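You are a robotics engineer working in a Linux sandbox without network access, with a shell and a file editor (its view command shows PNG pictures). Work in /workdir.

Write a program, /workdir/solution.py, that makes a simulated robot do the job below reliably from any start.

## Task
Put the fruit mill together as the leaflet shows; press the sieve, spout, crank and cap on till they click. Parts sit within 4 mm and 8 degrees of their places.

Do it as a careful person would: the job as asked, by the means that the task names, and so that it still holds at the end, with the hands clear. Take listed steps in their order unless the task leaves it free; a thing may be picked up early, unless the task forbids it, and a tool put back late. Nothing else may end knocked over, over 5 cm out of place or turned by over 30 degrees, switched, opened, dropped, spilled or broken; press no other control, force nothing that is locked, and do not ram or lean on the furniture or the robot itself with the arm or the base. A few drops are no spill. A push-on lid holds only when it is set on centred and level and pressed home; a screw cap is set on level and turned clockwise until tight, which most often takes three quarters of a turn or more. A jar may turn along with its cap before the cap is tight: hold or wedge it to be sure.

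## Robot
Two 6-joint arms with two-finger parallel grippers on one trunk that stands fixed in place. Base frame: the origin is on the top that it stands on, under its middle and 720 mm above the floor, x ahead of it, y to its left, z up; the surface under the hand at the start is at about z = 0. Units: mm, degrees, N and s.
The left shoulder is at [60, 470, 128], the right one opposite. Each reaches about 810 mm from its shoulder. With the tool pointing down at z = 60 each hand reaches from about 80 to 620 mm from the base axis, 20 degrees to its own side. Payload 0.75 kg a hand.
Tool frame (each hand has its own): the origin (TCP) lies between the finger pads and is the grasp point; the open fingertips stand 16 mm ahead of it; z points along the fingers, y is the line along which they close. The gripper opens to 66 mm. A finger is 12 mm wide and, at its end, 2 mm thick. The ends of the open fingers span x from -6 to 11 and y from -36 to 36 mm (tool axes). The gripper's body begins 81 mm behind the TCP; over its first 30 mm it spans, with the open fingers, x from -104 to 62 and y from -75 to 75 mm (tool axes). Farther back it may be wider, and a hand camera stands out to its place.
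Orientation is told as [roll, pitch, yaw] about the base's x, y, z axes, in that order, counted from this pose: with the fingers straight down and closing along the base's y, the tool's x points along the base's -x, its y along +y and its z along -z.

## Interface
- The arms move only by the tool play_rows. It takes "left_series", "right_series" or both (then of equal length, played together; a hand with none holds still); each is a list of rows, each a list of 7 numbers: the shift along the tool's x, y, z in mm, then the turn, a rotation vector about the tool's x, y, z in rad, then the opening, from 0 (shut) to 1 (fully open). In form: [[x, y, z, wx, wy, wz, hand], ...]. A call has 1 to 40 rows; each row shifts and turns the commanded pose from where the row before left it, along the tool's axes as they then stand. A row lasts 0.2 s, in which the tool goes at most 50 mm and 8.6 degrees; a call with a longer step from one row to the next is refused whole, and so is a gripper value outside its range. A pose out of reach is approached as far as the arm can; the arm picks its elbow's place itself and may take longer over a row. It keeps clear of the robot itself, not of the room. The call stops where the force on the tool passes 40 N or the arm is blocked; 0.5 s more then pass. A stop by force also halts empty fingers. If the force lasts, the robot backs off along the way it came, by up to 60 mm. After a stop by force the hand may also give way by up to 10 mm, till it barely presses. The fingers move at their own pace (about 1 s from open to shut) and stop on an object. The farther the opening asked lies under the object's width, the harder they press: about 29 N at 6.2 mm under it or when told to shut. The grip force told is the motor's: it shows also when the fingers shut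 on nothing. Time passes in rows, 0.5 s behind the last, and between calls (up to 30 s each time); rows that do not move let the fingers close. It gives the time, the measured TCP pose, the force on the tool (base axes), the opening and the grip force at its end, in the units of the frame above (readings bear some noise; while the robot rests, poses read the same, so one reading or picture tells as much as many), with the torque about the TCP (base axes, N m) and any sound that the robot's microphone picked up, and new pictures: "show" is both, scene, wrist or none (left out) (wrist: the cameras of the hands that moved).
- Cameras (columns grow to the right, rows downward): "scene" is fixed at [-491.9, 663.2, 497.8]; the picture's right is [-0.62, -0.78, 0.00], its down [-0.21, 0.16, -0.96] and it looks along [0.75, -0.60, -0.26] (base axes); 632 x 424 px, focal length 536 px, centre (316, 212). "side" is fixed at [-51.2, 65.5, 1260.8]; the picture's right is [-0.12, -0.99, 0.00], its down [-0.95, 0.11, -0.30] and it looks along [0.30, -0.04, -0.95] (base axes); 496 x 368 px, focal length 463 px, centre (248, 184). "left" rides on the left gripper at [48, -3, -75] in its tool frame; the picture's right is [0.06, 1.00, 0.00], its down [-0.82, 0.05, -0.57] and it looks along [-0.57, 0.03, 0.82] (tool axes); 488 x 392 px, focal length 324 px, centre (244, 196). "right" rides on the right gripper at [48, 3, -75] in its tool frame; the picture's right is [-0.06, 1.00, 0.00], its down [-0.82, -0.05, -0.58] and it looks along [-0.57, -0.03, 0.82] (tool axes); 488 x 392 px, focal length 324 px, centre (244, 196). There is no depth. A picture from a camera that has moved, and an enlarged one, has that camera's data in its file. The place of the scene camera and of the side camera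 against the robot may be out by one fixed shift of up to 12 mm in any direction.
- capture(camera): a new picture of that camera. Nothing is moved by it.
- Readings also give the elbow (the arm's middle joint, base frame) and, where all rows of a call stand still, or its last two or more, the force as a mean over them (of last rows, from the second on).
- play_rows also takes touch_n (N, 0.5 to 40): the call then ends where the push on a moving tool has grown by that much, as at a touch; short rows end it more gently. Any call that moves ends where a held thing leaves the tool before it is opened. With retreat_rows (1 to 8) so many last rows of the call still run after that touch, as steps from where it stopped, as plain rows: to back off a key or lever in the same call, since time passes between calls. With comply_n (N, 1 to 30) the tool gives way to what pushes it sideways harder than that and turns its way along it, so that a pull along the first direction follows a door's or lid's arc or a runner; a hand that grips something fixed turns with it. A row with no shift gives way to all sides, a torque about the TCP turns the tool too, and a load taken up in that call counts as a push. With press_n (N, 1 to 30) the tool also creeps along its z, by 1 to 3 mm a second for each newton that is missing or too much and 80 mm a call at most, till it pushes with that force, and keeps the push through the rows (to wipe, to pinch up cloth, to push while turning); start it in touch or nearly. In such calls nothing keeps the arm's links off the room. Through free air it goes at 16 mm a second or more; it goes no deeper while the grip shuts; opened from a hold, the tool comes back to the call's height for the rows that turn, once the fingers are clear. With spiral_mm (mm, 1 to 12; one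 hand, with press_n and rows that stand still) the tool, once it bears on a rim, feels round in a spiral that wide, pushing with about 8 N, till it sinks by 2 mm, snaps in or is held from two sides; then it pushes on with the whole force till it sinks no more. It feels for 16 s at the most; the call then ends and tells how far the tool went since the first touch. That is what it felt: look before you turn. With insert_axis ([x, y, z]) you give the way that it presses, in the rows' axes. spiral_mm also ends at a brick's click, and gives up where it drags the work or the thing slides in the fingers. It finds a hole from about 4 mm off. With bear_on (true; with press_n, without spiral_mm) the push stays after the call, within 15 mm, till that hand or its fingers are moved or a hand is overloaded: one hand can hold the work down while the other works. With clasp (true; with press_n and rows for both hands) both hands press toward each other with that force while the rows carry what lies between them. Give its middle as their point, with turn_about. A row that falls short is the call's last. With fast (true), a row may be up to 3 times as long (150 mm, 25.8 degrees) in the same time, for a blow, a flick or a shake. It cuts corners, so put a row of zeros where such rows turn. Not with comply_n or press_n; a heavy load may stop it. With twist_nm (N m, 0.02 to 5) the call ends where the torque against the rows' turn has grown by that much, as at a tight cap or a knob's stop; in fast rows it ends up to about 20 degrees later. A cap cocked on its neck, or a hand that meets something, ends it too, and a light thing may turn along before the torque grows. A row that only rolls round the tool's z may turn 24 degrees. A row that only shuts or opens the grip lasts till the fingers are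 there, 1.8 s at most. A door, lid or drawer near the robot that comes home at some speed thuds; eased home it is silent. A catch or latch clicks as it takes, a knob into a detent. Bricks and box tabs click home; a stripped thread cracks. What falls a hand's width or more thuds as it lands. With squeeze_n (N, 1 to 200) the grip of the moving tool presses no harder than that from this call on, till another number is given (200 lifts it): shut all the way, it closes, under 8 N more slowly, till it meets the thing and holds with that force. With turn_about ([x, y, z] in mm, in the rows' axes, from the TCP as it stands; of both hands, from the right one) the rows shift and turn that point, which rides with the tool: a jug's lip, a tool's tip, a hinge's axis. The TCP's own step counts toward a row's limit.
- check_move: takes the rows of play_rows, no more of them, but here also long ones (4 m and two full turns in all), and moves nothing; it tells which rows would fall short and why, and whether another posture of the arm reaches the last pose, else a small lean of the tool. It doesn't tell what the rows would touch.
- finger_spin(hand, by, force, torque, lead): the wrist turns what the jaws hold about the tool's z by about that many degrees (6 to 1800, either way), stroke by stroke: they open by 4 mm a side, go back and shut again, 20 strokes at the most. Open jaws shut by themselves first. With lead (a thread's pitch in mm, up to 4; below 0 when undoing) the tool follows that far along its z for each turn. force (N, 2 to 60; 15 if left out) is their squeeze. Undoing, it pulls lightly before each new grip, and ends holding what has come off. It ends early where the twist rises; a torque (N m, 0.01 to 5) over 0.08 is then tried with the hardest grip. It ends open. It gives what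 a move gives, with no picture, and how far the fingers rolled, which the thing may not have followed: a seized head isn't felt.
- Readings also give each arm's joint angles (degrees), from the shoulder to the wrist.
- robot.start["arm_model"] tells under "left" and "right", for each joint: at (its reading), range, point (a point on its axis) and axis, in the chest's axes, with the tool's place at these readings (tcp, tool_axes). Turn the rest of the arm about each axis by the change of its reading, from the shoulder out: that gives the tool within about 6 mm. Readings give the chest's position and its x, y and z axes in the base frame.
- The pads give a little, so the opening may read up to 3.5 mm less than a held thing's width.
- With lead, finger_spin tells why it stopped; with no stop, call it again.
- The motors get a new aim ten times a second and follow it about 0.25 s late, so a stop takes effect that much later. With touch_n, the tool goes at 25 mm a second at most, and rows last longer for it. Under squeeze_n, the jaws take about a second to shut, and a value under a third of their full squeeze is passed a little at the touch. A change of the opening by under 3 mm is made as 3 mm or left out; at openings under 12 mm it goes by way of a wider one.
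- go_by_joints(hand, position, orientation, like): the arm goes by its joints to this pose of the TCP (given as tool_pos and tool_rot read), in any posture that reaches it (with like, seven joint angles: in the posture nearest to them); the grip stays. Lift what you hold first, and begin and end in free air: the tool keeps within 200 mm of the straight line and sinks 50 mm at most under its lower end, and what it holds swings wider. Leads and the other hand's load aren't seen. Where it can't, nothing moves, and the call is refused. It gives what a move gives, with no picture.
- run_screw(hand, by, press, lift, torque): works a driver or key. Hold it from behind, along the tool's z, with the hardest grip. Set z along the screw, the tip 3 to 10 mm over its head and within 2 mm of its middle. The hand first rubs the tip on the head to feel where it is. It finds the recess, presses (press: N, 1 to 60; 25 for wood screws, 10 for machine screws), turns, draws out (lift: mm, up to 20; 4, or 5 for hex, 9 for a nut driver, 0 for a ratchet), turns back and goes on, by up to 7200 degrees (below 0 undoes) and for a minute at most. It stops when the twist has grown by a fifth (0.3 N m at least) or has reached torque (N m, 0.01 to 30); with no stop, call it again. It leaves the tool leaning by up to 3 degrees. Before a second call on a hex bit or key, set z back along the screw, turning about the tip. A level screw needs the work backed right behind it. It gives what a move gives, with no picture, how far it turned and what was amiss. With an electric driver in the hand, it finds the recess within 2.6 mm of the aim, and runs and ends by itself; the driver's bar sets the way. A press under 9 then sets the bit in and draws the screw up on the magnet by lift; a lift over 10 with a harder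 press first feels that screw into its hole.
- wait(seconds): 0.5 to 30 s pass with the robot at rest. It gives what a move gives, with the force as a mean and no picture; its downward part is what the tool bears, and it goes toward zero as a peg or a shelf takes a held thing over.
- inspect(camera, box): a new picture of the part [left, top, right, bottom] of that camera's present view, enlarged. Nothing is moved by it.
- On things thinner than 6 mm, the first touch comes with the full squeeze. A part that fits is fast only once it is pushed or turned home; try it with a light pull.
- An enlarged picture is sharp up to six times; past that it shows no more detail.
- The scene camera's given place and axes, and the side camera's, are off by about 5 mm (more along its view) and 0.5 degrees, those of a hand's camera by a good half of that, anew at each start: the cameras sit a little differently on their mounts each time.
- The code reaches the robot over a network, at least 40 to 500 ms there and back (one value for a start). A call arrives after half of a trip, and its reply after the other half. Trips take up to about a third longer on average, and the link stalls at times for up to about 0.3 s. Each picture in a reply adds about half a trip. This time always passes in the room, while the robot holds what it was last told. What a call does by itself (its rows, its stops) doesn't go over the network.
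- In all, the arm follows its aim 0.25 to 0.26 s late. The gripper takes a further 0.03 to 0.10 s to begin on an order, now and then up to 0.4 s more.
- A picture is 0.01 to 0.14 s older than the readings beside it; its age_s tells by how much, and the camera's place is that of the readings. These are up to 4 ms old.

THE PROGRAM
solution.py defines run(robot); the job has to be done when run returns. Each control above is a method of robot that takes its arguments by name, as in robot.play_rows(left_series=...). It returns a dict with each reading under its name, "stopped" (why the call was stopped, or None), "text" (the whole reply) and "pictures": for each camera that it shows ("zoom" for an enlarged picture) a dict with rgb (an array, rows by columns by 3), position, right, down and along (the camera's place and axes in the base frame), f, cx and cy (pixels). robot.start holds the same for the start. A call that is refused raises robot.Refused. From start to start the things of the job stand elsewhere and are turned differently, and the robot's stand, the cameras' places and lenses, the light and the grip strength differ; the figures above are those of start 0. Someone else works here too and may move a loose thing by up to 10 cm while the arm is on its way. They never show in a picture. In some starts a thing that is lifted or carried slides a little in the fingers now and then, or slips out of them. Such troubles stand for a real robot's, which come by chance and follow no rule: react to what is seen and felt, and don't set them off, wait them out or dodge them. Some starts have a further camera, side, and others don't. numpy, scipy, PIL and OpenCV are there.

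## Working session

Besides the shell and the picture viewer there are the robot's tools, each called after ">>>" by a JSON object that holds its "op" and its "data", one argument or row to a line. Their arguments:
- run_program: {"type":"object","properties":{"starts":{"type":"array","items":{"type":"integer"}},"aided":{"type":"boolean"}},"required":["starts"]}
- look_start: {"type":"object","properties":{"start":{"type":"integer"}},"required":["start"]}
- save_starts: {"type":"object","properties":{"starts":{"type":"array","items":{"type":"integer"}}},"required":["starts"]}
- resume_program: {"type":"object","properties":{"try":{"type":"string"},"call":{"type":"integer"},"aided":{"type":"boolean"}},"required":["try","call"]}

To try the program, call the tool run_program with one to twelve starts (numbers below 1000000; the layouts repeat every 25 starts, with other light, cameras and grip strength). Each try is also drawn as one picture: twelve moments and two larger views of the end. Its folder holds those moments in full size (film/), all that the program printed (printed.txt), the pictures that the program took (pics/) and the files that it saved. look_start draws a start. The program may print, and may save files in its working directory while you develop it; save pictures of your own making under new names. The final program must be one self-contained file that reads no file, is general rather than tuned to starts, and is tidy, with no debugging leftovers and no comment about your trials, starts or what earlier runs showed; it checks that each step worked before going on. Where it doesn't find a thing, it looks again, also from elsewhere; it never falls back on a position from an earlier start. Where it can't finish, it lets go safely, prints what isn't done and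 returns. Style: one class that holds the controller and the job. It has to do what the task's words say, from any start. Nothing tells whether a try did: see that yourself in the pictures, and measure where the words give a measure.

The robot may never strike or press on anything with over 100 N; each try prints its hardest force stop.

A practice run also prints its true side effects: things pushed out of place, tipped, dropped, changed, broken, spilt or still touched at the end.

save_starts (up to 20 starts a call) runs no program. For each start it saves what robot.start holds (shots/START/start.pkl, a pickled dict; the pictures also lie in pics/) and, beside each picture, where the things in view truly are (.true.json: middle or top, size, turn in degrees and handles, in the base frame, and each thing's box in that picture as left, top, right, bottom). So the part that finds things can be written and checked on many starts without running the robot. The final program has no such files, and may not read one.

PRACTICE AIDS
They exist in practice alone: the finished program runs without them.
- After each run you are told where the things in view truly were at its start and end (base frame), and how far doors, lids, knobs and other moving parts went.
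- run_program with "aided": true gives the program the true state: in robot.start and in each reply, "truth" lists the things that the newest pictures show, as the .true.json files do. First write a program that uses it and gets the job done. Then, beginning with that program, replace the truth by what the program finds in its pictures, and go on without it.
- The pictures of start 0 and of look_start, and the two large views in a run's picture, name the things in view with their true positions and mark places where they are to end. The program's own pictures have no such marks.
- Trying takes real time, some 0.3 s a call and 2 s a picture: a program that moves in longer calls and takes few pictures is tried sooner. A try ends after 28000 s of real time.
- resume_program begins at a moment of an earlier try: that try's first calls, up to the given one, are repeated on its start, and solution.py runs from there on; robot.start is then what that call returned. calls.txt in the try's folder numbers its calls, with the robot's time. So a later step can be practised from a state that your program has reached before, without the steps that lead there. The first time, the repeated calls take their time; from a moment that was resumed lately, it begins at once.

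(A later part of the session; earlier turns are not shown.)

```bash
cd /workdir; cat src/e_plans.py src/f_job.py | head -c 29900
```

```text
# ---------------------------------------------------------------- how each part is held and put on
HOVER, LIFT = 55.0, 55.0
SETBACKS = 10
MARGINS = (14, 7, 1)
KNOB = 65.2 * EX


def make_grasp(point, along, across, width, depth, cost, short=0.0):
    """Depth: how far the fingertips reach past the point of contact. Short: how far from its seat the part is let go."""
    R, contact = np.c_[np.cross(across, along), across, along], vec(3.2, 0, 16 - depth)
    return Bag(T=pose(point - R @ contact, R), contact=contact, width=width, cost=cost, short=short, soft=False)


def round_grasps(sense, radius, z, width, tilts, depths, cost=0.0):
    """Grasps across a round part, or of its wall. Tilt 0 is square to its axis, 90 along the way that it goes on."""
    grasps = []
    for tilt in tilts:
        along = -EX * np.cos(np.radians(tilt)) + sense * EZ * np.sin(np.radians(tilt))
        for across in (EY, -EY):
            blind = tilt < 60 and np.cross(across, along)[2] * sense > 0
            grasps += [make_grasp(vec(0, radius, z), along, across, width, depth,
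                                  cost + abs(tilt - tilts[0]) / 8 + 8 * blind + (depths[0] - depth) / 2) for depth in depths]
    return grasps


def soft_grasps(grasps):
    """Light grasps by the fingers' leading corners; they squash the part till something is put through it."""
    return [Bag(**{**vars(g), 'soft': True, 'T': shifted(g.T, 3 * g.T[:3, 0] * np.sign(g.T[2, 0]))}) for g in grasps]


def turned_grasps(grasps, angles):
    """The grasps turned about the part's axis by each of the angles, the first being best."""
    return [Bag(**{**vars(g), 'T': pose(R=about(EZ, a)) @ g.T, 'cost': g.cost + abs(a - angles[0]) / 30})
            for g in grasps for a in angles]


def face_grasps(point, along, width, leans, depth, short):
    """Grasps that close along the part's axis."""
    return [make_grasp(vec(*point), about(EZ, lean) @ along, across, width, depth, 4 * (np.cross(across, along)[0] > 0), short)
            for lean in leans for across in (EZ, -EZ)]


def make_methods():
    """For each part: the sense along its z in which it goes on, how far from its seat it meets narrow places,
    what it goes onto, and how it is carried (grasps), pushed home (holds) and turned over (rescues)."""
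    def method(sense, gates, base, grasps, **rest):
        return {**dict(sense=sense, gates=gates, base=base, grasps=grasps, holds=grasps, rescues=[], run=gates[0] + 25, aside=0,
                       leeway=(3, 3.5), bias=np.zeros(3), keyed=False, clicks=False, clicked=False, presses=0, last=None, relaid=0,
                       steps=0, setbacks=0, pushes=0, beyond=1.0, vivid=0.17, play=12, reversible=False, standing=False), **rest}

    slants, steep, inverted = (30, 40, 20, 50, 10), (90, 70, 110, 50, 130), (-50, -35, -65)
    across = soft_grasps(round_grasps(-1, 0, 3, 55.6, slants, [4]) + round_grasps(-1, 0, 5.4, 55.6, (50, 60), [4], 5))
    leans = (0, -15, 15, -30, 30)

    def knob_grasps(z, tilts, angles):
        grasps = turned_grasps(round_grasps(1, 0, z, 21.6, tilts, [7]), angles)
        return [Bag(**{**vars(g), 'T': shifted(g.T, KNOB)}) for g in grasps]

    return dict(
        bowl=method(-1, [4], 'mill', round_grasps(-1, 40.1, 39.5, 3.2, steep, [9]), run=20, aside=28, standing=True),
        cup=method(-1, [4], 'mill', round_grasps(-1, 0, 40, 49.8, (90, 70, 50, 30), [8])
                   + round_grasps(-1, 23.6, 42, 3.2, steep, [9], 3), standing=True,
                   rescues=round_grasps(-1, 0, 30, 47.7, [0], [8]) + round_grasps(-1, 0, 14, 44.5, inverted, [8])),
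        auger=method(-1, [118.7, 69.5, 49.2], 'mill', round_grasps(-1, 0, 82, 29, slants, [8]), beyond=3.5, leeway=(3, 7),
                     rescues=round_grasps(-1, 0, 45, 31, (0, -25), [8])),
        seal=method(-1, [17.1], 'mill', across, holds=across + face_grasps((26, 0, 3), -EX, 5.9, [0], 2, 8),
                    run=105, leeway=(3, 11), vivid=0.4, play=22, reversible=True),
        sieve=method(-1, [10.8], 'mill', round_grasps(-1, 0, 25, 39.8, slants, [8, 5]), clicks=True, run=100,
                     rescues=round_grasps(-1, 0, 25, 39.8, (-10, -35, -50), [8])),
        spout=method(-1, [12.4], 'sieve', round_grasps(-1, 0, 12, 31.2, slants, [6, 4]), clicks=True,
                     rescues=round_grasps(-1, 0, 12, 31.2, (-10, -35, -50), [6])),
        collar=method(1, [38.5], 'auger', round_grasps(1, 0, 5, 23.4, slants + (0, -10), [5, 3.5, 2.5, 1.5]),
                      leeway=(3, 4), reversible=True),
        crank=method(1, [26.3], 'auger', face_grasps((23, 0, 4), EY, 6, leans, 5, 1.5) + face_grasps((23, 0, 4), -EY, 6, leans, 5, 1.5),
                     holds=turned_grasps(round_grasps(1, 0, 6, 22, slants, [5, 2.5]), (180, 160, 200, 140, 220)),
                     rescues=knob_grasps(-30, (45, 0, -45, 25), (90, -90))
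                     + turned_grasps(round_grasps(1, 0, 12, 22, (-45, -60), [3]), (90, -90)),
                     nudges=knob_grasps(-39, (35, 45, 25, 55, 15), (180, 165, 195, 150, 210)), clicks=True, keyed=True),
        cap=method(1, [12.2], 'auger', round_grasps(1, 0, 8, 21.2, (15, 25, 5, 35, -5, -15, 50), [5, 3.5, 2.5]), clicks=True,
                   rescues=round_grasps(1, 0, 11, 21.2, inverted, [5, 3.5])),
        hopper=method(-1, [20.4], 'mill', round_grasps(-1, 45.4, 67, 3.6, steep, [7.5]), leeway=(4, 5),
                      rescues=round_grasps(-1, 0, 11, 30.8, (-20, -35, -50, -5, 10), [6])),
        pusher=method(-1, [68], 'hopper', round_grasps(-1, 0, 88, 24.6, (90, 70, 50, 30, 40), [6]), leeway=(7, 7),
                      rescues=round_grasps(-1, 0, 60, 14.4, (0, 20, 45, -20, -45), [6])))


def make_fixtures(arms, rack):
    """Room taken up by the robot's mast and bases, and by the other kit that stands left of the rack."""
    solids = [block((-250, 50), (-70, 35), (0, 900))]
    for arm in arms.values():
        solids.append(lathe([(0, 0), (112, 0), (112, 25), (98, 45), (98, 190), (0, 190)], pose(arm.shoulder * (1, 1, 0))))
    edge = 200 if rack.T is None else apply(rack.T, rack.corners)[:, 1].max() + 35
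    solids += [block((170, 760), (edge, 900), (0, 125)), block((190, 760), (edge + 190, 900), (0, 215)),
               hull([(x, y, z) for x, z in ((520, 0), (660, 270), (760, 0)) for y in (edge + 20, 900)])]
    return [([solid], np.eye(4)) for solid in solids]


def shifted(T, shift):
    T = np.array(T)
    T[..., :3, 3] += shift
    return T


def backed(T, distance):
    return shifted(T, -distance * T[..., :3, 2])


def rolled(T, degrees):
    """The pose turned about its own z by each of the angles."""
    turns = np.tile(np.eye(4), (len(degrees), 1, 1))
    turns[:, :3, :3] = turned(2, np.radians(degrees))
    return T @ turns


def joint_path(arm, a, b, pace=1.0):
    """Evenly spaced postures after a, up to b, close enough together for one row each."""
    T = chain(arm.shoulder, a + (b - a) * np.linspace(0, 1, 9)[:, None])[0]
    shift = np.linalg.norm(np.diff(T[:, :3, 3], axis=0), axis=1).max()
    turn = np.degrees(np.linalg.norm(rotvec(np.swapaxes(T[:-1, :3, :3], 1, 2) @ T[1:, :3, :3]), axis=1)).max()
    count = int(max(8 * shift / 30, 8 * turn / 6, np.degrees(abs(b - a).max()) / 6) / pace) + 1
    return a + (b - a) * (np.arange(count)[:, None] + 1) / count


def riding(arm, gap=None):
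    """Balls that fill the hand and its load."""
    balls = hand_balls(arm.gap if gap is None else gap)
    return balls if arm.load is None else np.vstack([balls, moved(arm.grip, arm.load.balls)])


def clearance(arm, q, balls, bodies, most=40.0):
    """The least free distance round the arm in each of the postures."""
    return gaps(arm_balls(arm.shoulder, q + arm.error[:6], balls), bodies, most).min(-1)


def find_route(arm, goal, bodies, random):
    """Postures that lead to the goal with room to spare, or None."""
    balls = riding(arm)
    ends = np.array([arm.q, goal])
    room = clearance(arm, ends, balls, bodies)
    tips = tool_pose(arm, ends)

    def trial(stops):
        stops = [arm.q] + stops + [goal]
        path = np.vstack([joint_path(arm, a, b) for a, b in zip(stops, stops[1:])])
        gone = np.linalg.norm(tool_pose(arm, path)[:, None, :3, 3] - tips[:, :3, 3], axis=2)
        free = clearance(arm, path, balls, bodies)
        need = np.minimum((room - 3 + 0.2 * np.maximum(gone - 30, 0)).min(1), 30)
        return (free - need).min() if (free > np.minimum(need, 12) - 3).all() else -np.inf, path

    def raised(T, height):
        q = readings_for(arm, shifted(T, EZ * max(height - T[2, 3], 30)))
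        return q.clip(*RANGES[arm.side])

    def tucked(q):
        return np.r_[q[0], np.radians([-18, 92]), 0.3 * q[3], np.radians(92), q[5]]

    best = trial([])
    high = [[raised(T, height) for T in tips] for height in (0, 220, 300)]
    ways = [stops for a, b in high for stops in ([a], [b], [a, b])]
    ways += [[a, tucked(arm.q), tucked(goal), b] for a, b in high]
    for k in range(60):
        if best[0] >= -k / 4:
            break
        if k >= len(ways):
            a, b = high[k % 3]
            via = tucked(arm.q + (goal - arm.q) * random.uniform(-0.2, 1.2, 6)) + random.normal(0, 0.25, 6)
            ways.append([a, via.clip(*RANGES[arm.side]), b])
        best = max(best, trial(ways[k]), key=lambda t: t[0])
    return best[1] if np.isfinite(best[0]) else None


def strain(arm, q):
    """A cost for postures near the joints' limits, or with the wrist or the elbow nearly straight."""
    return (np.maximum(8 - ease(arm, q), 0) + np.maximum(30 - np.degrees(q[..., 4]), 0) / 2
            + np.maximum(50 - np.degrees(q[..., 2]), 0) / 3) / 2


def disfavour(arm, q):
    """A cost for postures like one that gave trouble."""
    return sum(4 * (abs(q - shunned).max(-1) < 0.4) for shunned in arm.shunned)


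def judge(arm, stations):
    """The cost of each case, for stations given as (stack of tool poses, balls, bodies, least free distance)."""
    postures = [readings_for(arm, T) for T, _, _, _ in stations]
    cost = np.max([np.where(ease(arm, q) > 1, strain(arm, q) + disfavour(arm, q), np.inf) for q in postures], 0)
    cramped = np.zeros(len(cost))
    for q, (_, balls, bodies, least) in zip(postures, stations):
        alive = np.flatnonzero(np.isfinite(cost))
        if len(alive):
            wanted = 3 + abs(least)
            spare = clearance(arm, q[alive], balls, bodies, least + wanted) - least
            cost[alive[spare < 0]] = np.inf
            cramped[alive] += (1 - spare / wanted) ** 2
    return cost + 4 * cramped


def turns_of(part, T):
    """The poses that a part's symmetry makes the same as T; the first has its x up, if it can."""
    if not part.round and part.name != 'auger':
        return T[None]
    x = np.cross(np.cross(T[:3, 2], EZ if abs(T[2, 2]) < 0.95 else EX), T[:3, 2])
    level = pose(T[:3, 3], np.c_[unit(x), np.cross(T[:3, 2], unit(x)), T[:3, 2]])
    return rolled(level, np.arange(0, 360, 10))


def slant(T):
    """How far the fingers are from pointing down, in degrees."""
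    return np.degrees(np.arccos(np.clip(-T[..., 2, 2], -1, 1)))


def opened(grasp, room):
    return min(grasp.width + 2 * room, WIDEST)


def best_pick(arm, part, T, grasp, bodies, lift=LIFT):
    """The cost and the tool's pose of the best way to take the part, resting at T, with this grasp."""
    G = turns_of(part, T) @ grasp.T
    wide, shut = hand_balls(opened(grasp, 9)), hand_balls(grasp.width)
    every = bodies + [(part.shell, T)]
    cost = judge(arm, [(G, shut, bodies, 0), (G, wide, every, 0.5), (backed(G, 20), wide, every, 1),
                       (backed(G, HOVER), wide, every, 5)] + [(shifted(G, lift * EZ), shut, bodies, 5)] * (lift > 0))
    cost += slant(G) / 20 + abs(G[:, 2, 1]) * 6
    return cost.min(), G[cost.argmin()]


def best_put(arm, part, grasp, berth, bodies, loose, start=None):
    """The cost and the tool's pose of the best way to carry the part into the berth, or to push it there from start."""
    swings = np.arange(-90, 91, 15) if part.keyed and grasp.short else np.zeros(1)
    seats = rolled(berth.T, swings) if part.keyed else turns_of(part, berth.T)
    S = shifted(seats @ grasp.T, -grasp.short * berth.way)
    if start is not None:
        k = (S[:, :3, :3] * start[:3, :3]).sum((1, 2)).argmax()
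        S, swings = S[[k]], swings[[k % len(swings)]]
    wide, shut = hand_balls(opened(grasp, 3.5)), hand_balls(grasp.width)
    load = np.vstack([shut, moved(inverse(grasp.T), part.balls)])
    way_in = [(S, load, loose, -3.5), (shifted(S, -berth.way * part.gates[0]), shut, bodies, 0.5),
              (shifted(S, berth.entry + grasp.short * berth.way), load, bodies, 3)]
    cost = judge(arm, [(S, shut, bodies, -0.5), (S, wide, bodies, 0), (backed(S, HOVER), wide, bodies, 5)] + way_in * (start is None))
    cost += slant(S) / 20 + abs(S[:, 2, 1]) * 6 + abs(swings) / 15
    if part.clicks and not grasp.short:
        cost += np.maximum(drag(arm, S, berth.way) - 8, 0) / 3
    camera = S @ arm.mount
    cost += 8 * (1 - dots(camera[:, :3, 2], unit(berth.landmark - camera[:, :3, 3])))
    return cost.min(), S[cost.argmin()]


def vantages(arm, point, distance, bodies):
    """Postures from which the hand's camera sees a point from that far, beside the fingers and from different sides."""
    T = np.array([pose(R=heading(yaw, tilt)) for yaw in range(0, 360, 15) for tilt in (0, 15, 30, -15)])
    T[:, :3, 3] = point - T[:, :3, :3] @ (arm.mount[:3, 3] + distance * vec(-0.34, 0, 0.94))
    cost = judge(arm, [(T, hand_balls(WIDEST), bodies, 20)]) + slant(T) / 15
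    return [readings_for(arm, T[k]) for k in peaks(-cost, T[:, :3, 0], 1.0, 4)]


Trouble = RuntimeError

# Lookouts: bearing and distance from the shoulder, height, the fingers' tilt and the camera's turn.
HOME = (0, 240, 330, 0, 0)
LOOKOUTS = dict(
    right=[HOME, (0, 360, 330, 0, 0), (5, 330, 320, 0, 120), (50, 380, 320, 0, 130), (65, 390, 330, 0, 0),
           (35, 360, 330, 0, 0), (40, 380, 320, 0, -130), (72, 330, 320, 0, 110), (72, 240, 330, 0, 0),
           (66, 170, 270, -8, 45), (45, 170, 270, -18, 0), (55, 240, 330, 0, 0), (25, 240, 330, 0, 0), (0, 170, 270, -18, 0)],
    left=[HOME, (-45, 400, 330, 5, 0), (-65, 470, 330, 10, 0), (-72, 400, 330, 20, 0)])


class Assembler:
    """Puts the fruit mill together."""

    def __init__(self, robot):
        self.robot = robot
        self.arms = {side: make_arm(side, robot.start) for side in SIDES}
        self.mill, self.rack = make_mill(), make_rack()
        self.parts = make_parts()
        self.things = {t.name: t for t in [self.mill, make_leaflet(), self.rack, make_holder()] + self.parts}
        for part, method in zip(self.parts, make_methods().values()):
            end = part.corners[:, 2].max() if method['sense'] > 0 else part.corners[:, 2].min()
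            vars(part).update(method, balls=balls_of(part), lead=end * EZ,
                              guards={by: [swollen(solid, by) for solid in part.shell] for by in MARGINS})
        self.fixtures = make_fixtures(self.arms, self.rack)
        self.sightings, self.tones, self.sounds, self.margin, self.table = [], {}, [], MARGINS[0], None
        self.random = np.random.default_rng(0)

    def bodies(self, *left_out):
        """The known things as obstacles; those that stand loose are given a wide berth."""
        return [(t.guards[self.margin] if self.loose(t) else t.shell, t.T) for t in self.things.values()
                if t.T is not None and t.name not in left_out] + self.fixtures

    def loose(self, thing):
        return thing.place is not None and thing.T is not None and not (thing.done or self.racked(thing) or self.threaded(thing))

    def screens(self, *left_out):
        """The known things as what may hide another."""
        return [(t.shell, t.T) for t in self.things.values() if t.T is not None and t.name not in left_out]

    # ------------------------------------------------------------ moving
    def note(self, reply):
        for arm in self.arms.values():
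            arm.q = joints_for(arm.shoulder, read_pose(reply, arm.side))
            arm.gap, arm.force = reply[arm.side + '_finger_gap'], np.array(reply[arm.side + '_ft_force'], float)
        self.reply = reply
        self.sounds += re.findall('snap|pop', ' '.join(re.findall('heard:.*', reply['text'])))
        return reply

    def play(self, arm, commands, **options):
        """Sends joint commands as rows; tells whether they all ran."""
        poses = chain(arm.shoulder, np.array(commands))[0]
        for first in range(0, len(poses), 40):
            rows = []
            for T in poses[first:first + 40]:
                step = inverse(arm.aim) @ T
                count = int(max(norm(step[:3, 3]) / 45, norm(rotvec(step[:3, :3])) / 0.14)) + 1
                for target in [between(arm.aim, T, (k + 1) / count) for k in range(count)]:
                    step = inverse(arm.aim) @ target
                    rows.append([float(x) for x in np.r_[step[:3, 3], rotvec(step[:3, :3]), arm.opening]])
                    arm.aim = target
            for k in range(0, len(rows), 40):
                reply = self.note(self.robot.play_rows(**{arm.side + '_series': rows[k:k + 40]}, show='none', **options))
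                if reply['stopped'] or 'out of reach' in reply['text']:
                    arm.aim, arm.adrift = read_pose(reply, arm.side), True
                    return False
        return True

    def command(self, arm, commands, firm=True, **options):
        """Firm: a stop on the way is a trouble."""
        arm.sure = self.play(arm, commands, **options)
        if firm and not arm.sure:
            raise Trouble(f'the {arm.side} arm was stopped: {self.reply["stopped"] or "out of reach"}')

    def follow(self, arm, path, shake=False, firm=True, **options):
        """Leads the readings along the postures, commanding each joint ahead by its friction."""
        path = np.array(path)
        steps = np.diff(np.vstack([arm.q, path]), axis=0)
        ways = np.clip(steps / np.radians(0.02), -1, 1)
        for k in np.flatnonzero(~steps.any(1)):
            ways[k] = ways[k - 1]
        commands = list(path + arm.lag + ways * SLACK)
        self.command(arm, commands + [commands[-1] + shake * SHAKE, commands[-1]], firm, **options)

    def press(self, arm, T, way, forces):
        """Pushes toward a pose with each of the forces in turn, till something is heard; then lets up.

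        Each joint is wound up by its share. The dip before each step makes the motors take up so small a change."""
        for force in forces:
            goal = readings_for(arm, shifted(T, way * ((tool_pose(arm)[:3, 3] - T[:3, 3]) @ way)))
            wind = jacobian(arm.shoulder, goal, self.focus(arm))[:3].T @ way / STIFFNESS
            slack = np.clip((readings_for(arm, shifted(T, way)) - readings_for(arm, T)) / np.radians(0.05), -1, 1) * SLACK
            self.command(arm, [goal + arm.lag + slack + f * wind for f in (force - 6, force, force)], False)
            if self.sounds or not arm.sure:
                break
        if arm.sure:
            self.command(arm, [arm.q + arm.lag + force * wind / 2, arm.q + arm.lag], False)

    def focus(self, arm):
        """The point of the tool or its load that matters most."""
        T = chain(arm.shoulder, arm.q)[0]
        return apply(T, FINGERTIP) if arm.load is None else apply(T @ arm.grip, arm.load.lead)

    def offset(self, arm, goal):
        return jacobian(arm.shoulder, arm.q, self.focus(arm))[:3] @ (goal - arm.q)

    def arrive(self, arm, path, gain=1.0):
        """Follows a path through free air and learns from its end how far the joints sag."""
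        self.follow(arm, path, True)
        arm.lag = (arm.lag + gain * (path[-1] - arm.q)).clip(-0.045, 0.045)

    def restate(self, arm):
        """Rows add up from the last command, which a stop or a limit may have changed; this names it outright."""
        arm.lag = arm.lag.clip(-0.012, 0.012) * (0, 1, 1, 0, 0, 0)
        T = chain(arm.shoulder, arm.q + arm.lag)[0]
        orientation = Rotation.from_matrix(T[:3, :3] @ DOWN).as_euler('xyz', degrees=True)
        try:
            self.note(self.robot.go_by_joints(hand=arm.side, position=T[:3, 3].tolist(), orientation=orientation.tolist(),
                                              like=list(self.reply[arm.side + '_joint angles'])))
        except self.robot.Refused:
            return
        arm.aim, arm.adrift = T, False

    def travel(self, arm, goal):
        """Goes to a posture round whatever is in the way."""
        for other in self.arms.values():
            if other is not arm and abs(other.q - self.lookout(other, HOME)).max() > 0.2:
                self.travel_alone(other, self.lookout(other, HOME))
        self.travel_alone(arm, goal)

    def travel_alone(self, arm, goal):
        if arm.adrift or abs(arm.lag[0]) > 0.018 or abs(arm.lag).max() > 0.035:
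            self.restate(arm)
        path = find_route(arm, goal, self.bodies(), self.random)
        if path is None:
            raise Trouble(f'no free way for the {arm.side} arm')
        before = path[-2] if len(path) > 1 else arm.q
        self.arrive(arm, list(path[:-1]) + [before + share * (goal - before) for share in (0.6, 0.9, 1)])

    def straight(self, arm, T, pace):
        """Postures on the straight way to a pose."""
        start = tool_pose(arm)
        count = int(max(norm(T[:3, 3] - start[:3, 3]) / pace, norm(rotvec(T[:3, :3] @ start[:3, :3].T)) / 0.05)) + 1
        path = readings_for(arm, np.array([between(start, T, (k + 1) / count) for k in range(count)]))
        if ease(arm, path).min() < -1:
            raise Trouble(f'a pose is beyond the {arm.side} arm')
        return list(path)

    def line(self, arm, T, pace=6.0):
        self.follow(arm, self.straight(arm, T, pace))

    def approach(self, arm, T, way, tolerance, tries=5):
        """Comes up to a pose, always from the same side so that friction acts alike; gives how far off it ends."""
        goal, start = readings_for(arm, T), shifted(T, -7 * way)
        lead = goal - readings_for(arm, start)
        lead[1:3] = np.copysign(np.maximum(abs(lead[1:3]), 0.008), lead[1:3])
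        for k in range(tries):
            path = self.straight(arm, start, 4)[:-1] + [goal - share * lead for share in (1, 1, 1, 0.7, 0.4, 0.15, 0)]
            self.arrive(arm, path, 0.5 if k else 0.9)
            if norm(self.offset(arm, goal)) < tolerance:
                break
        return norm(self.offset(arm, goal))

    def set_grip(self, arm, gap, **options):
        arm.opening = float(np.clip(gap / WIDEST, 0, 1))
        self.play(arm, [joints_for(arm.shoulder, arm.aim)] * 6, **options)

    # ------------------------------------------------------------ looking
    def lookout(self, arm, place):
        bearing, distance, height, tilt, turn = place
        p = arm.shoulder * (1, 1, 0) + about(EZ, bearing) @ vec(distance, 0, height)
        return joints_for(arm.shoulder, pose(p, heading(bearing + turn, tilt)))

    def look(self, arm):
        view = make_view(self.robot.capture(camera=arm.side)['pictures'][arm.side])
        view.side, view.gap, view.tone = arm.side, arm.gap, self.tones.get(arm.side)
        arm.q = view.q = joints_for(arm.shoulder, view.T @ inverse(arm.mount))
        place_view(arm, view)
        return view

    def look_round(self, arm, places):
        views = []
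        for place in places:
            self.travel(arm, self.lookout(arm, place))
            views.append(self.look(arm))
        return views

    def sight_mill(self, view, reach):
        """Refines the arm's errors by one more view of the mill; gives the mill's pose as this view has it."""
        arm = self.arms[view.side]
        place_view(arm, view)
        found = match([view], self.mill, self.mill.T, stiffness(30, 5), self.screens('mill'), reach,
                      (-6, -3, 0, 3, 6), (0.96, 1, 1.04))
        if found.score > 0.22 and found.points > 200:
            self.sightings.append(sighting(arm, view, found))
            self.mill.T = calibrate(self.arms, self.sightings, self.mill.T)
            return True
        return False

    def find_mill(self, views):
        arm, turns = self.arms[views[0].side], [about(EZ, yaw) for yaw in range(0, 360, 10)]
        fits = [(match([view], self.mill, T, stiffness(40, 8), (), 36, (-8, -4, 0, 4, 8), (0.95, 1, 1.05)), view)
                for T in candidates(views, self.mill, turns, floor_grid((130, 560), (-560, 100), 12), 8, (), False)
                for view in best_views(views, self.mill, T, 2)]
        found, view = max(fits, key=lambda fit: fit[0].score * min(fit[0].points, 400))
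        if found.score > 0.22:
            self.sightings.append(sighting(arm, view, found))
            level = pose(found.T[:3, 3] * (1, 1, 0), swing(found.T[:3, 2], EZ) @ found.T[:3, :3])
            self.mill.T = calibrate(self.arms, self.sightings, level)

    def calibrate_arm(self, arm, views):
        find_fingers(arm, views[:5])
        for view in views:
            place_view(arm, view)
        self.tones[arm.side] = table_tone(views, floor_grid((50, 500), (-600, 400), 15))
        for view in views:
            view.tone = self.tones[arm.side]
        if self.mill.T is None:
            self.find_mill(views)
        if self.mill.T is None:
            raise Trouble('the mill was not found')
        for reach in (40, 12):
            for view in best_views(views, self.mill, self.mill.T, 8):
                self.sightings = [s for s in self.sightings if s.q is not view.q or len(self.sightings) == 1]
                self.sight_mill(view, reach)
        for view in views:
            place_view(arm, view)

    def search(self, views, thing, ways, places, count, priors=(stiffness((15, 15, 4), (2, 2, 10)),)):
        """The best fit of a thing that rests in one of the ways (lists of turns) at one of the places, or None."""
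        others, best = self.screens(thing.name), None
        for turns in ways:
            for T in candidates(views, thing, turns, places, count, others):
                near = best_views(views, thing, T, 3, others)
                for prior in priors:
                    found = match(near, thing, T, prior, others, 14, (0,) if thing.round else (-5, 0, 5))
                    T = found.T
                found.colour = colour_score(near, thing, found.T[:3, :3], found.T[None, :3, 3])[0]
                if found.score > 0.15 and (best is None or found.score * found.colour > best.score * best.colour):
                    best = found
                if best and best.score > 0.45 and best.colour > 0.35:
                    return best
        return best if best and best.colour > 0.2 else None

    def grounded(self, places, *left_out):
        """The places at the height of the board or the vessel's floor that lies there."""
        places = np.array(places)
        for thing in self.things.values():
            if thing.T is not None and thing.name not in left_out:
                if thing.name in ('mill', 'rack', 'holder'):
                    places[footing(thing, places) > 0, 2] = BOARD
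                elif thing.name in ('bowl', 'cup') and thing.T[2, 2] > 0.95:
                    places[np.linalg.norm((places - thing.T[:3, 3])[:, :2], axis=1) < 0.55 * thing.radius, 2] = thing.T[2, 3] + 4
        return places

    def find(self, views, thing, places):
        """The best fit of a thing that rests at one of the places, or None."""
        if thing.place is not None:
            return self.search(views, thing, resting_turns(thing), self.grounded(places, thing.name), 3)
        for board in (self.mill, self.rack):
            if board.T is not None and board is not thing:
                places = places[footing(board, places) < -40]
        return self.search(views, thing, [[about(EZ, yaw) for yaw in range(0, 360, 8)]], places, 3)

    def find_askew(self, views, part, places):
        """The best fit of a part that leans or hangs on something, in any attitude and at any height, or None."""
        axes = [about(EZ, 137.5 * k) @ vec(np.sqrt(1 - z * z), 0, z) for k, z in enumerate(np.linspace(-0.99, 0.99, 70))]
        turns = [swing(EZ, axis) @ about(EZ, spin) for axis in axes for spin in (range(0, 360, 45) if part.keyed else [0])]
        places = np.vstack([places + z * EZ for z in range(2, 120, 8)])
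        return self.search(views, part, [turns], places, 6, [stiffness(12, 15)] * 2)

    def survey(self):
        """Learns the arms' errors and where everything stands."""
        right, left = self.arms['right'], self.arms['left']
        for arm in (left, right):
            self.arrive(arm, joint_path(arm, arm.q, self.lookout(arm, HOME)))
        views = self.look_round(right, LOOKOUTS['right'])
        self.calibrate_arm(right, views)
        table = floor_grid((-40, 720), (-640, 260), 8)
        for name in ('leaflet', 'rack', 'holder', 'bowl', 'cup', 'hopper', 'pusher'):
            found = self.find(views, self.things[name], table[table[:, 1] < (260 if name == 'rack' else 0)])
            self.things[name].T = found and found.T
        if self.rack.T is None:
            raise Trouble('the rack was not found')
        for part in self.parts:
            if part.cradle is not None:
                part.T = self.rack.T @ part.cradle
        self.sight_rack(best_views(views, self.rack, self.rack.T, 4), 8, apply(self.rack.T, self.rack.middle))
        self.fixtures = make_fixtures(self.arms, self.rack)
        standing = [apply(t.T, t.corners if t.place is None else [t.middle]) for t in self.things.values() if t.T is not None]
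        self.table = ConvexHull(np.vstack(standing + [arm.shoulder + band(50, [0]) for arm in (left, right)])[:, :2]).equations
        self.calibrate_arm(left, self.look_round(left, LOOKOUTS['left']))
```

```bash
cd /workdir; head -n 330 src/g_job.py
```

```text
    def look_at(self, point, distance, count):
        """Views of a point from different sides, by whichever arm gets there more easily."""
        arms = [arm for arm in self.arms.values() if arm.load is None]
        options = [(vantages(arm, point, distance, self.bodies())[:count], arm) for arm in arms]
        postures, arm = max(options, key=lambda option: len(option[0]))
        self.open_hand(arm)
        views = []
        for q in postures:
            self.travel(arm, q)
            views.append(view := self.look(arm))
            for mark in (self.mill, self.rack):
                found = match([view], mark, mark.T, stiffness(5, 1), self.screens(mark.name), 12)
                if found.score > 0.25 and found.points > 100:
                    view.T = mark.T @ inverse(found.T) @ view.T
                    break
        return views

    def open_hand(self, arm):
        if arm.opening < 1:
            self.set_grip(arm, WIDEST)

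    def find_again(self, part):
        """Looks for a part that has gone: first round where it last was, then everywhere."""
        table, views, last = floor_grid((-40, 760), (-720, 300), 6), [], part.last
        part.last = None
        if last is not None:
            views = self.look_at(last * (1, 1, 0.5), 330, 3)
            if self.locate(views, part, around(table, last, 170)):
                return
        for arm in self.arms.values():
            self.open_hand(arm)
            views += self.look_round(arm, LOOKOUTS[arm.side])
            if self.locate(views, part, table):
                return
        raise Trouble(f'the {part.name} is nowhere to be seen')

    def expected(self, views, part):
        """The fits of a part where it may well be: in its cradle, or on the way to its seat."""
        berth, others = self.berth(part), self.screens(part.name)
        poses = [shifted(T, -d * berth.way) for T in rolled(berth.T, range(-75, 76, 25) if part.keyed else [0])
                 for d in (np.arange(0, part.run, 7) if part.cradle is not None else [0])] * (part is self.due())
        for T in poses + ([] if part.cradle is None else [self.rack.T @ part.cradle]):
            near = best_views(views, part, T, 3, others)
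            if near and np.mean([tinted(view, part, T, others) for view in near]) > 0.2:
                found = match(near, part, T, stiffness(4, 5), others, 6)
                found.colour = np.mean([tinted(view, part, found.T, others) for view in near])
                yield found

    def locate(self, views, part, places):
        """Finds a part in the views; what is doubtful is looked at from nearer by."""
        if part.cradle is not None:
            yaws = [about(EZ, yaw) @ self.rack.T[:3, :3] for yaw in range(-32, 33, 8)]
            rack = self.search(views, self.rack, [yaws], around(floor_grid((0, 700), (-400, 400), 8), self.rack.T[:3, 3], 130), 2)
            if rack and rack.score > 0.25 and rack.points > 300 and norm(rack.T[:3, 3] - self.rack.T[:3, 3]) > 10:
                self.move_rack(rack.T)

        def best_of(fits):
            return max((f for f in fits if f and f.score > 0.14), default=None,
                       key=lambda f: f.score * min(f.points, 150) * min(f.colour, 0.4))

        for enough in (0.33, 0.24):
            found = best_of([*self.expected(views, part), self.find(views, part, places)])
            if found is None or found.score < 0.33:
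                askew = self.find_askew(views, part, places)
                if askew and askew.score > (found.score if found else 0.14) + 0.04:
                    found = best_of([found, askew])
            if found is None:
                return False
            if found.score > enough and found.colour > 0.2:
                part.T = found.T
                return True
            if enough > 0.3:
                middle = apply(found.T, part.middle)
                views, places = self.look_at(middle, 240, 3), around(places, middle, 60)
        return False

    # ------------------------------------------------------------ planning
    def berth(self, part):
        """A part's place on the mill, the way in which it goes on and the offset at which that way begins."""
        T = self.mill.T @ part.place
        way = part.sense * T[:3, 2]
        return Bag(T=T, way=way, final=True, entry=part.aside * self.mill.T[:3, 0] - part.run * way,
                   landmark=apply(self.mill.T, vec(10, 0, 70)))

    def obstacles(self, part, left_out=()):
        """What the hand must keep clear of, and what the part itself must keep clear of on its seat."""
        return (self.bodies(part.name, *left_out),
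                self.bodies(part.name, 'mill', *left_out, *(p.name for p in self.parts if p.done)))

    def plan(self, part, grasps, left_out=(), lift=LIFT):
        """The best arm, grasp and tool poses to take the part and bring it to its place, or None."""
        berth, (bodies, loose) = self.berth(part), self.obstacles(part, left_out)
        best = Bag(cost=np.inf)
        for grasp in sorted(grasps, key=lambda g: g.cost):
            for arm in self.arms.values():
                cost = grasp.cost + (arm.side == 'left')
                if cost < best.cost:
                    taking, G = best_pick(arm, part, part.T, grasp, bodies, lift)
                    if cost + taking < best.cost:
                        putting, S = best_put(arm, part, grasp, berth, bodies, loose, None if lift else G)
                        if cost + taking + putting < best.cost:
                            best = Bag(cost=cost + taking + putting, part=part, arm=arm, grasp=grasp,
                                       pick=inverse(part.T) @ G, put=S, berth=berth)
        return best if np.isfinite(best.cost) else None

    def stations(self, part, arms):
        """Poses in which the part could be set down, the roomiest and handiest for these arms first."""
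        spots = floor_grid((110, 600), (-600, 140), 20)
        spots = spots[(spots[:, :2] @ self.table[:, :2].T + self.table[:, 2]).max(1) < -20]
        inside = footing(self.rack, spots)
        spots[inside > 0, 2] = BOARD

        def room_among(bodies):
            return np.min([gaps(np.c_[spots + z * EZ, np.zeros(len(spots))], bodies, 150, False) for z in (3, 35)], 0) - part.radius

        room = np.minimum(room_among(self.bodies(part.name, 'rack') + [(self.rack.shell[1:], self.rack.T)]), abs(inside) - part.radius)
        handiest = vec(330, np.mean([dict(right=-200, left=40)[arm.side] for arm in arms]), 0)
        worth = np.minimum(room, 35) - np.linalg.norm(spots - handiest, axis=1) / 12
        if part is not self.due():
            busy = [((-150, 290), (-95, 95), self.mill.T), ((-190, 190), (-600, 600), self.rack.T)]
            busy += [((-110, 110), (-110, 110), pose(p.T[:3, 3]))
                     for p in self.parts[:2] + [self.due() or part] if p is not part and self.loose(p)]
            worth += sum(np.minimum(room_among([([block(x, y, (-200, 200))], T)]), 0) for x, y, T in busy) / 2
        for spot in spots[peaks(np.where(room > 0, worth, -np.inf), spots, 40, 30)]:
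            for turns in resting_turns(part):
                for R in turns[::2]:
                    yield pose(spot - EZ * (part.corners @ R[2]).min() - vec(1, 1, 0) * (R @ part.middle), R)

    def stopover(self, part, holder=None, limit=np.inf, left_out=(), helps=lambda T: True):
        """A plan to set the part down where it can be taken well and where that helps, or None."""
        berth, (bodies, loose) = self.berth(part), self.obstacles(part, left_out)

        def best_few(grasps, rate):
            rated = [(rate(arm, grasp)[0] + grasp.cost, arm, grasp) for arm in self.arms.values() for grasp in grasps]
            rated = sorted((option for option in rated if option[0] < limit), key=lambda option: option[0])
            return [option for k, option in enumerate(rated)
                    if not any(o[1] is option[1] and angle(o[2].T[:3, 2], option[2].T[:3, 2]) < 15
                               and o[2].T[:3, 1] @ option[2].T[:3, 1] > 0 for o in rated[:k])][:8]

        def cheapest(options, T):
            rated = [(cost + taking, S, arm, grasp) for cost, arm, grasp in options
                     for taking, S in [best_pick(arm, part, T, grasp, bodies)]]
            return min(rated, key=lambda option: option[0])

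        first = [(0, holder, holder.grasp)] if holder else best_few(
            part.grasps + part.rescues, lambda arm, grasp: best_pick(arm, part, part.T, grasp, bodies))
        second = best_few(part.grasps, lambda arm, grasp: best_put(arm, part, grasp, berth, bodies, loose))
        if not first or not second:
            return None
        best, useless = None, []
        for k, T in zip(range(300), self.stations(part, (first[0][1], second[0][1]))):
            spot = apply(T, part.middle)
            if best and limit < 6 + first[0][0] / 3 + second[0][0] + k / (30 if part is self.due() else 3):
                break
            if any(norm((spot - other)[:2]) < 5 for other in useless):
                continue
            setting, S, arm, grasp = cheapest(first, T)
            cost = 3 + setting / 3
            if cost + second[0][0] < limit and (cost := cost + cheapest(second, T)[0]) < limit:
                if not helps(T):
                    useless.append(spot)
                    continue
                pick = None if holder else inverse(part.T) @ best_pick(arm, part, part.T, grasp, bodies)[1]
                limit, best = cost, Bag(cost=cost, part=part, arm=arm, grasp=grasp, pick=pick, put=S,
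                                        berth=Bag(T=T, way=-EZ, final=False, entry=LIFT * EZ))
        return best

    def next_move(self, part):
        """The plan for the part, with as wide a margin round loose things as there is room for."""
        for self.margin in MARGINS:
            if plan := self.best_move(part):
                plan.part.relaid += not plan.berth.final
                return plan
        self.lose(part, part.T, 'cannot be taken where it lies')

    def best_move(self, part):
        """The plan that puts the part on; failing that, one that lays it down better or clears its way."""
        plan = self.plan(part, part.grasps)
        if plan and plan.cost > 16 and not part.relaid:
            plan = self.stopover(part, limit=plan.cost - 2) or plan
        berth = self.berth(part)
        ends = [apply(T, part.middle) for T in (part.T, berth.T, shifted(berth.T, berth.entry))]
        near = {p.name: min(norm(apply(p.T, p.middle) - end) for end in ends) - p.radius
                for p in self.parts if p is not part and self.loose(p) and p.relaid < 3}
        names = sorted((name for name in near if near[name] < 170), key=near.get)
        plan = plan or self.stopover(part)
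        for group in [*itertools.permutations(names, 1), *itertools.permutations(names[:3], 2)]:
            other = self.things[group[0]]
            if not plan and self.feasible(part, group, other, other.T):
                plan = self.stopover(other, helps=lambda T: self.feasible(part, group[1:], other, T))
        return plan

    def feasible(self, part, left_out, other, T):
        """Whether the part could be handled if some things were gone and another one stood at T."""
        truly, other.T = other.T, T
        plan = self.plan(part, part.grasps, left_out) or self.stopover(part, left_out=left_out)
        other.T = truly
        return plan is not None

    def revise(self, arm):
        """The plan for the held part, made anew if that has slid in the fingers."""
        plan, part = arm.plan, arm.load
        slide = nudge_between(arm.grasp.T, inverse(arm.grip), apply(arm.grasp.T, arm.grasp.contact))
        if part.round or part.name == 'auger':
            slide = nudge_between(plan.put, self.tool_for(plan), apply(plan.put, FINGERTIP))
        if norm(slide[:3]) > 4 or norm(slide[3:]) > 0.12:
            arm.grasp = Bag(**{**vars(arm.grasp), 'T': inverse(arm.grip)})
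            cost, S = best_put(arm, part, arm.grasp, self.berth(part), *self.obstacles(part))
            if plan.berth.final and np.isfinite(cost):
                arm.plan = Bag(**{**vars(plan), 'grasp': arm.grasp, 'put': S})
            else:
                arm.plan = self.stopover(part, arm) or plan
        return arm.plan

    # ------------------------------------------------------------ taking a part
    def racked(self, part):
        if part.cradle is None or part.T is None:
            return False
        step = nudge_between(self.rack.T @ part.cradle, part.T, part.T[:3, 3])
        return norm(step[:3]) < 8 and angle(part.T[:3, 2], self.rack.T[:3, 0]) < 6

    def move_rack(self, T):
        for part in self.parts:
            if self.racked(part):
                part.T = T @ inverse(self.rack.T) @ part.T
        self.rack.T = T

    def sight_rack(self, views, reach, pivot):
        """Corrects the place of the rack together with the parts in it."""
        racked = [part for part in self.parts if self.racked(part)]
        solids = self.rack.solids + [placed(s, inverse(self.rack.T) @ part.T) for part in racked for s in part.solids]
        found = match(views, Bag(solids=solids), self.rack.T, stiffness((12, 12, 3), (0.4, 0.4, 1.5)),
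                      self.screens('rack', *(part.name for part in racked)), reach, pivot=pivot)
        if found.score > 0.18:
            self.move_rack(found.T)
        return found.score > 0.18

    def lose(self, part, T, why):
        part.T, part.last, part.done = None, apply(T, part.middle), False
        raise Trouble(f'the {part.name} {why}')

    def shows(self, view, part, found):
        return found.score > 0.15 and tinted(view, part, found.T, self.screens(part.name)) > part.vivid

    def observe(self, view, part, reach):
        """Corrects the place of a resting part by one view."""
        tries = [(part.T, stiffness((8, 8, 1.5), (1, 1, 1 if abs(part.T[2, 2]) > 0.95 else 6)), reach)]
        if part.T[2, 3] > 90:
            tries = [(part.T, stiffness((2, 2, 0.2 if part.T[2, 2] > 0.95 else 6), (3, 3, 10), part.T[:3, :3]), reach)]
        if self.racked(part) and self.sight_rack([view], reach, part.T[:3, 3]):
            tries.insert(0, (part.T, stiffness((1, 1, 3), (1.5, 1.5, 5), part.T[:3, :3]), min(reach, 8)))
        for T, prior, reach in tries:
            found = match([view], part, T, prior, self.screens(part.name), reach)
            if self.shows(view, part, found):
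                part.T = found.T
                return
        self.lose(part, part.T, 'is not where it was seen')

    def reach_for(self, plan, shift=np.zeros(3)):
        """Brings the open fingers round the part, or so far beside it."""
        arm, part = plan.arm, plan.part
        self.set_grip(arm, opened(plan.grasp, 9 + norm(shift)))
        self.travel(arm, readings_for(arm, backed(shifted(part.T @ plan.pick, shift), HOVER)))
        arm.refuge = tool_pose(arm)
        for reach, distance, tolerance in ((42 if part.T[2, 3] < 90 else 20, 24, 1.5), (8, 0, 0.8)):
            self.observe(self.look(arm), part, reach)
            G = backed(shifted(part.T @ plan.pick, shift), distance)
            if self.approach(arm, G, G[:3, 2], tolerance, 8) > 2.5 * tolerance:
                if self.approach(arm, G, G[:3, 2], 2.5 * tolerance, 4) > 2.5 * tolerance + 1:
                    arm.adrift = True
                    raise Trouble(f'the {arm.side} hand does not get to the {part.name}')

    def take(self, plan):
        arm, part, grasp, rack = plan.arm, plan.part, plan.grasp, self.rack.T
        self.reach_for(plan)
        start = tool_pose(arm)
        self.set_grip(arm, 0, squeeze_n=12 if grasp.soft else 200)
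        arm.load, arm.grip, arm.grasp, arm.plan = part, inverse(plan.pick), grasp, plan
        arm.grip[[0, 2], 3] = (inverse(start) @ part.T)[[0, 2], 3]
        part.T = None
        if norm(self.rack.T[:3, 3] - rack[:3, 3]) < 15:
            self.move_rack(rack)
        if not self.check_load(arm, self.look(arm), 12) and abs(arm.gap - grasp.width + 1) > 2.5:
            self.leave(arm, 'was not taken properly')

    def leave(self, arm, why):
        """Opens the fingers on a part that rests on something."""
        part, arm.load = arm.load, None
        self.set_grip(arm, opened(arm.grasp, 6), squeeze_n=200)
        self.lose(part, tool_pose(arm) @ arm.grip, why)

    def check_load(self, arm, view, reach=0):
        """Makes sure that something is in the fingers; tells whether the view shows how the part lies there."""
        tool, part, grasp = tool_pose(arm, view.q), arm.load, arm.grasp
        reach = 36 if grasp.soft else reach
        felt = arm.gap > max(0.6, 0.3 * grasp.width)
        if felt and grasp.soft and arm.gap < grasp.width - 5:
            return True
        if felt or grasp.width < 5:
            pivot, prior = apply(tool, grasp.contact), stiffness((3, 0.6, 3), (2, 8, 2), tool[:3, :3])
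            fits = []
            for turn in (0, 0, 12, -12, 25, -25, 40, -40, 60, -60)[:1 if grasp.soft else None]:
                T = nudge(np.r_[0, 0, 0, np.radians(turn) * tool[:3, 1]], pivot) @ tool @ arm.grip
                found = match([view], part, T, prior, self.screens(), 24 if fits else reach, pivot=pivot)
                fits.append((self.shows(view, part, found) * (found.score - 0.09 * bool(fits)), found.T))
                if fits[0][0] > 0.22:
                    break
            score, T = max(fits, key=lambda fit: fit[0])
            if score > 0.15:
                arm.grip = inverse(tool) @ T
                return True
        if not felt:
            arm.load = None
            self.lose(part, tool @ arm.grip, 'is not in the fingers')
        return False

    def fetch(self, part):
        plan = self.next_move(part)
        self.take(plan)
        arm, low = plan.arm, tool_pose(plan.arm)
        refuge, arm.refuge = arm.refuge, None
        self.line(arm, shifted(low, LIFT * EZ))
        if not self.check_load(arm, self.look(arm), 12) and not plan.grasp.soft:
            self.line(arm, low)
            arm.refuge = refuge
            self.leave(arm, 'does not lie well in the fingers')

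    # ------------------------------------------------------------ putting a part on
    def sight_seat(self, arm, part, view, reach):
```

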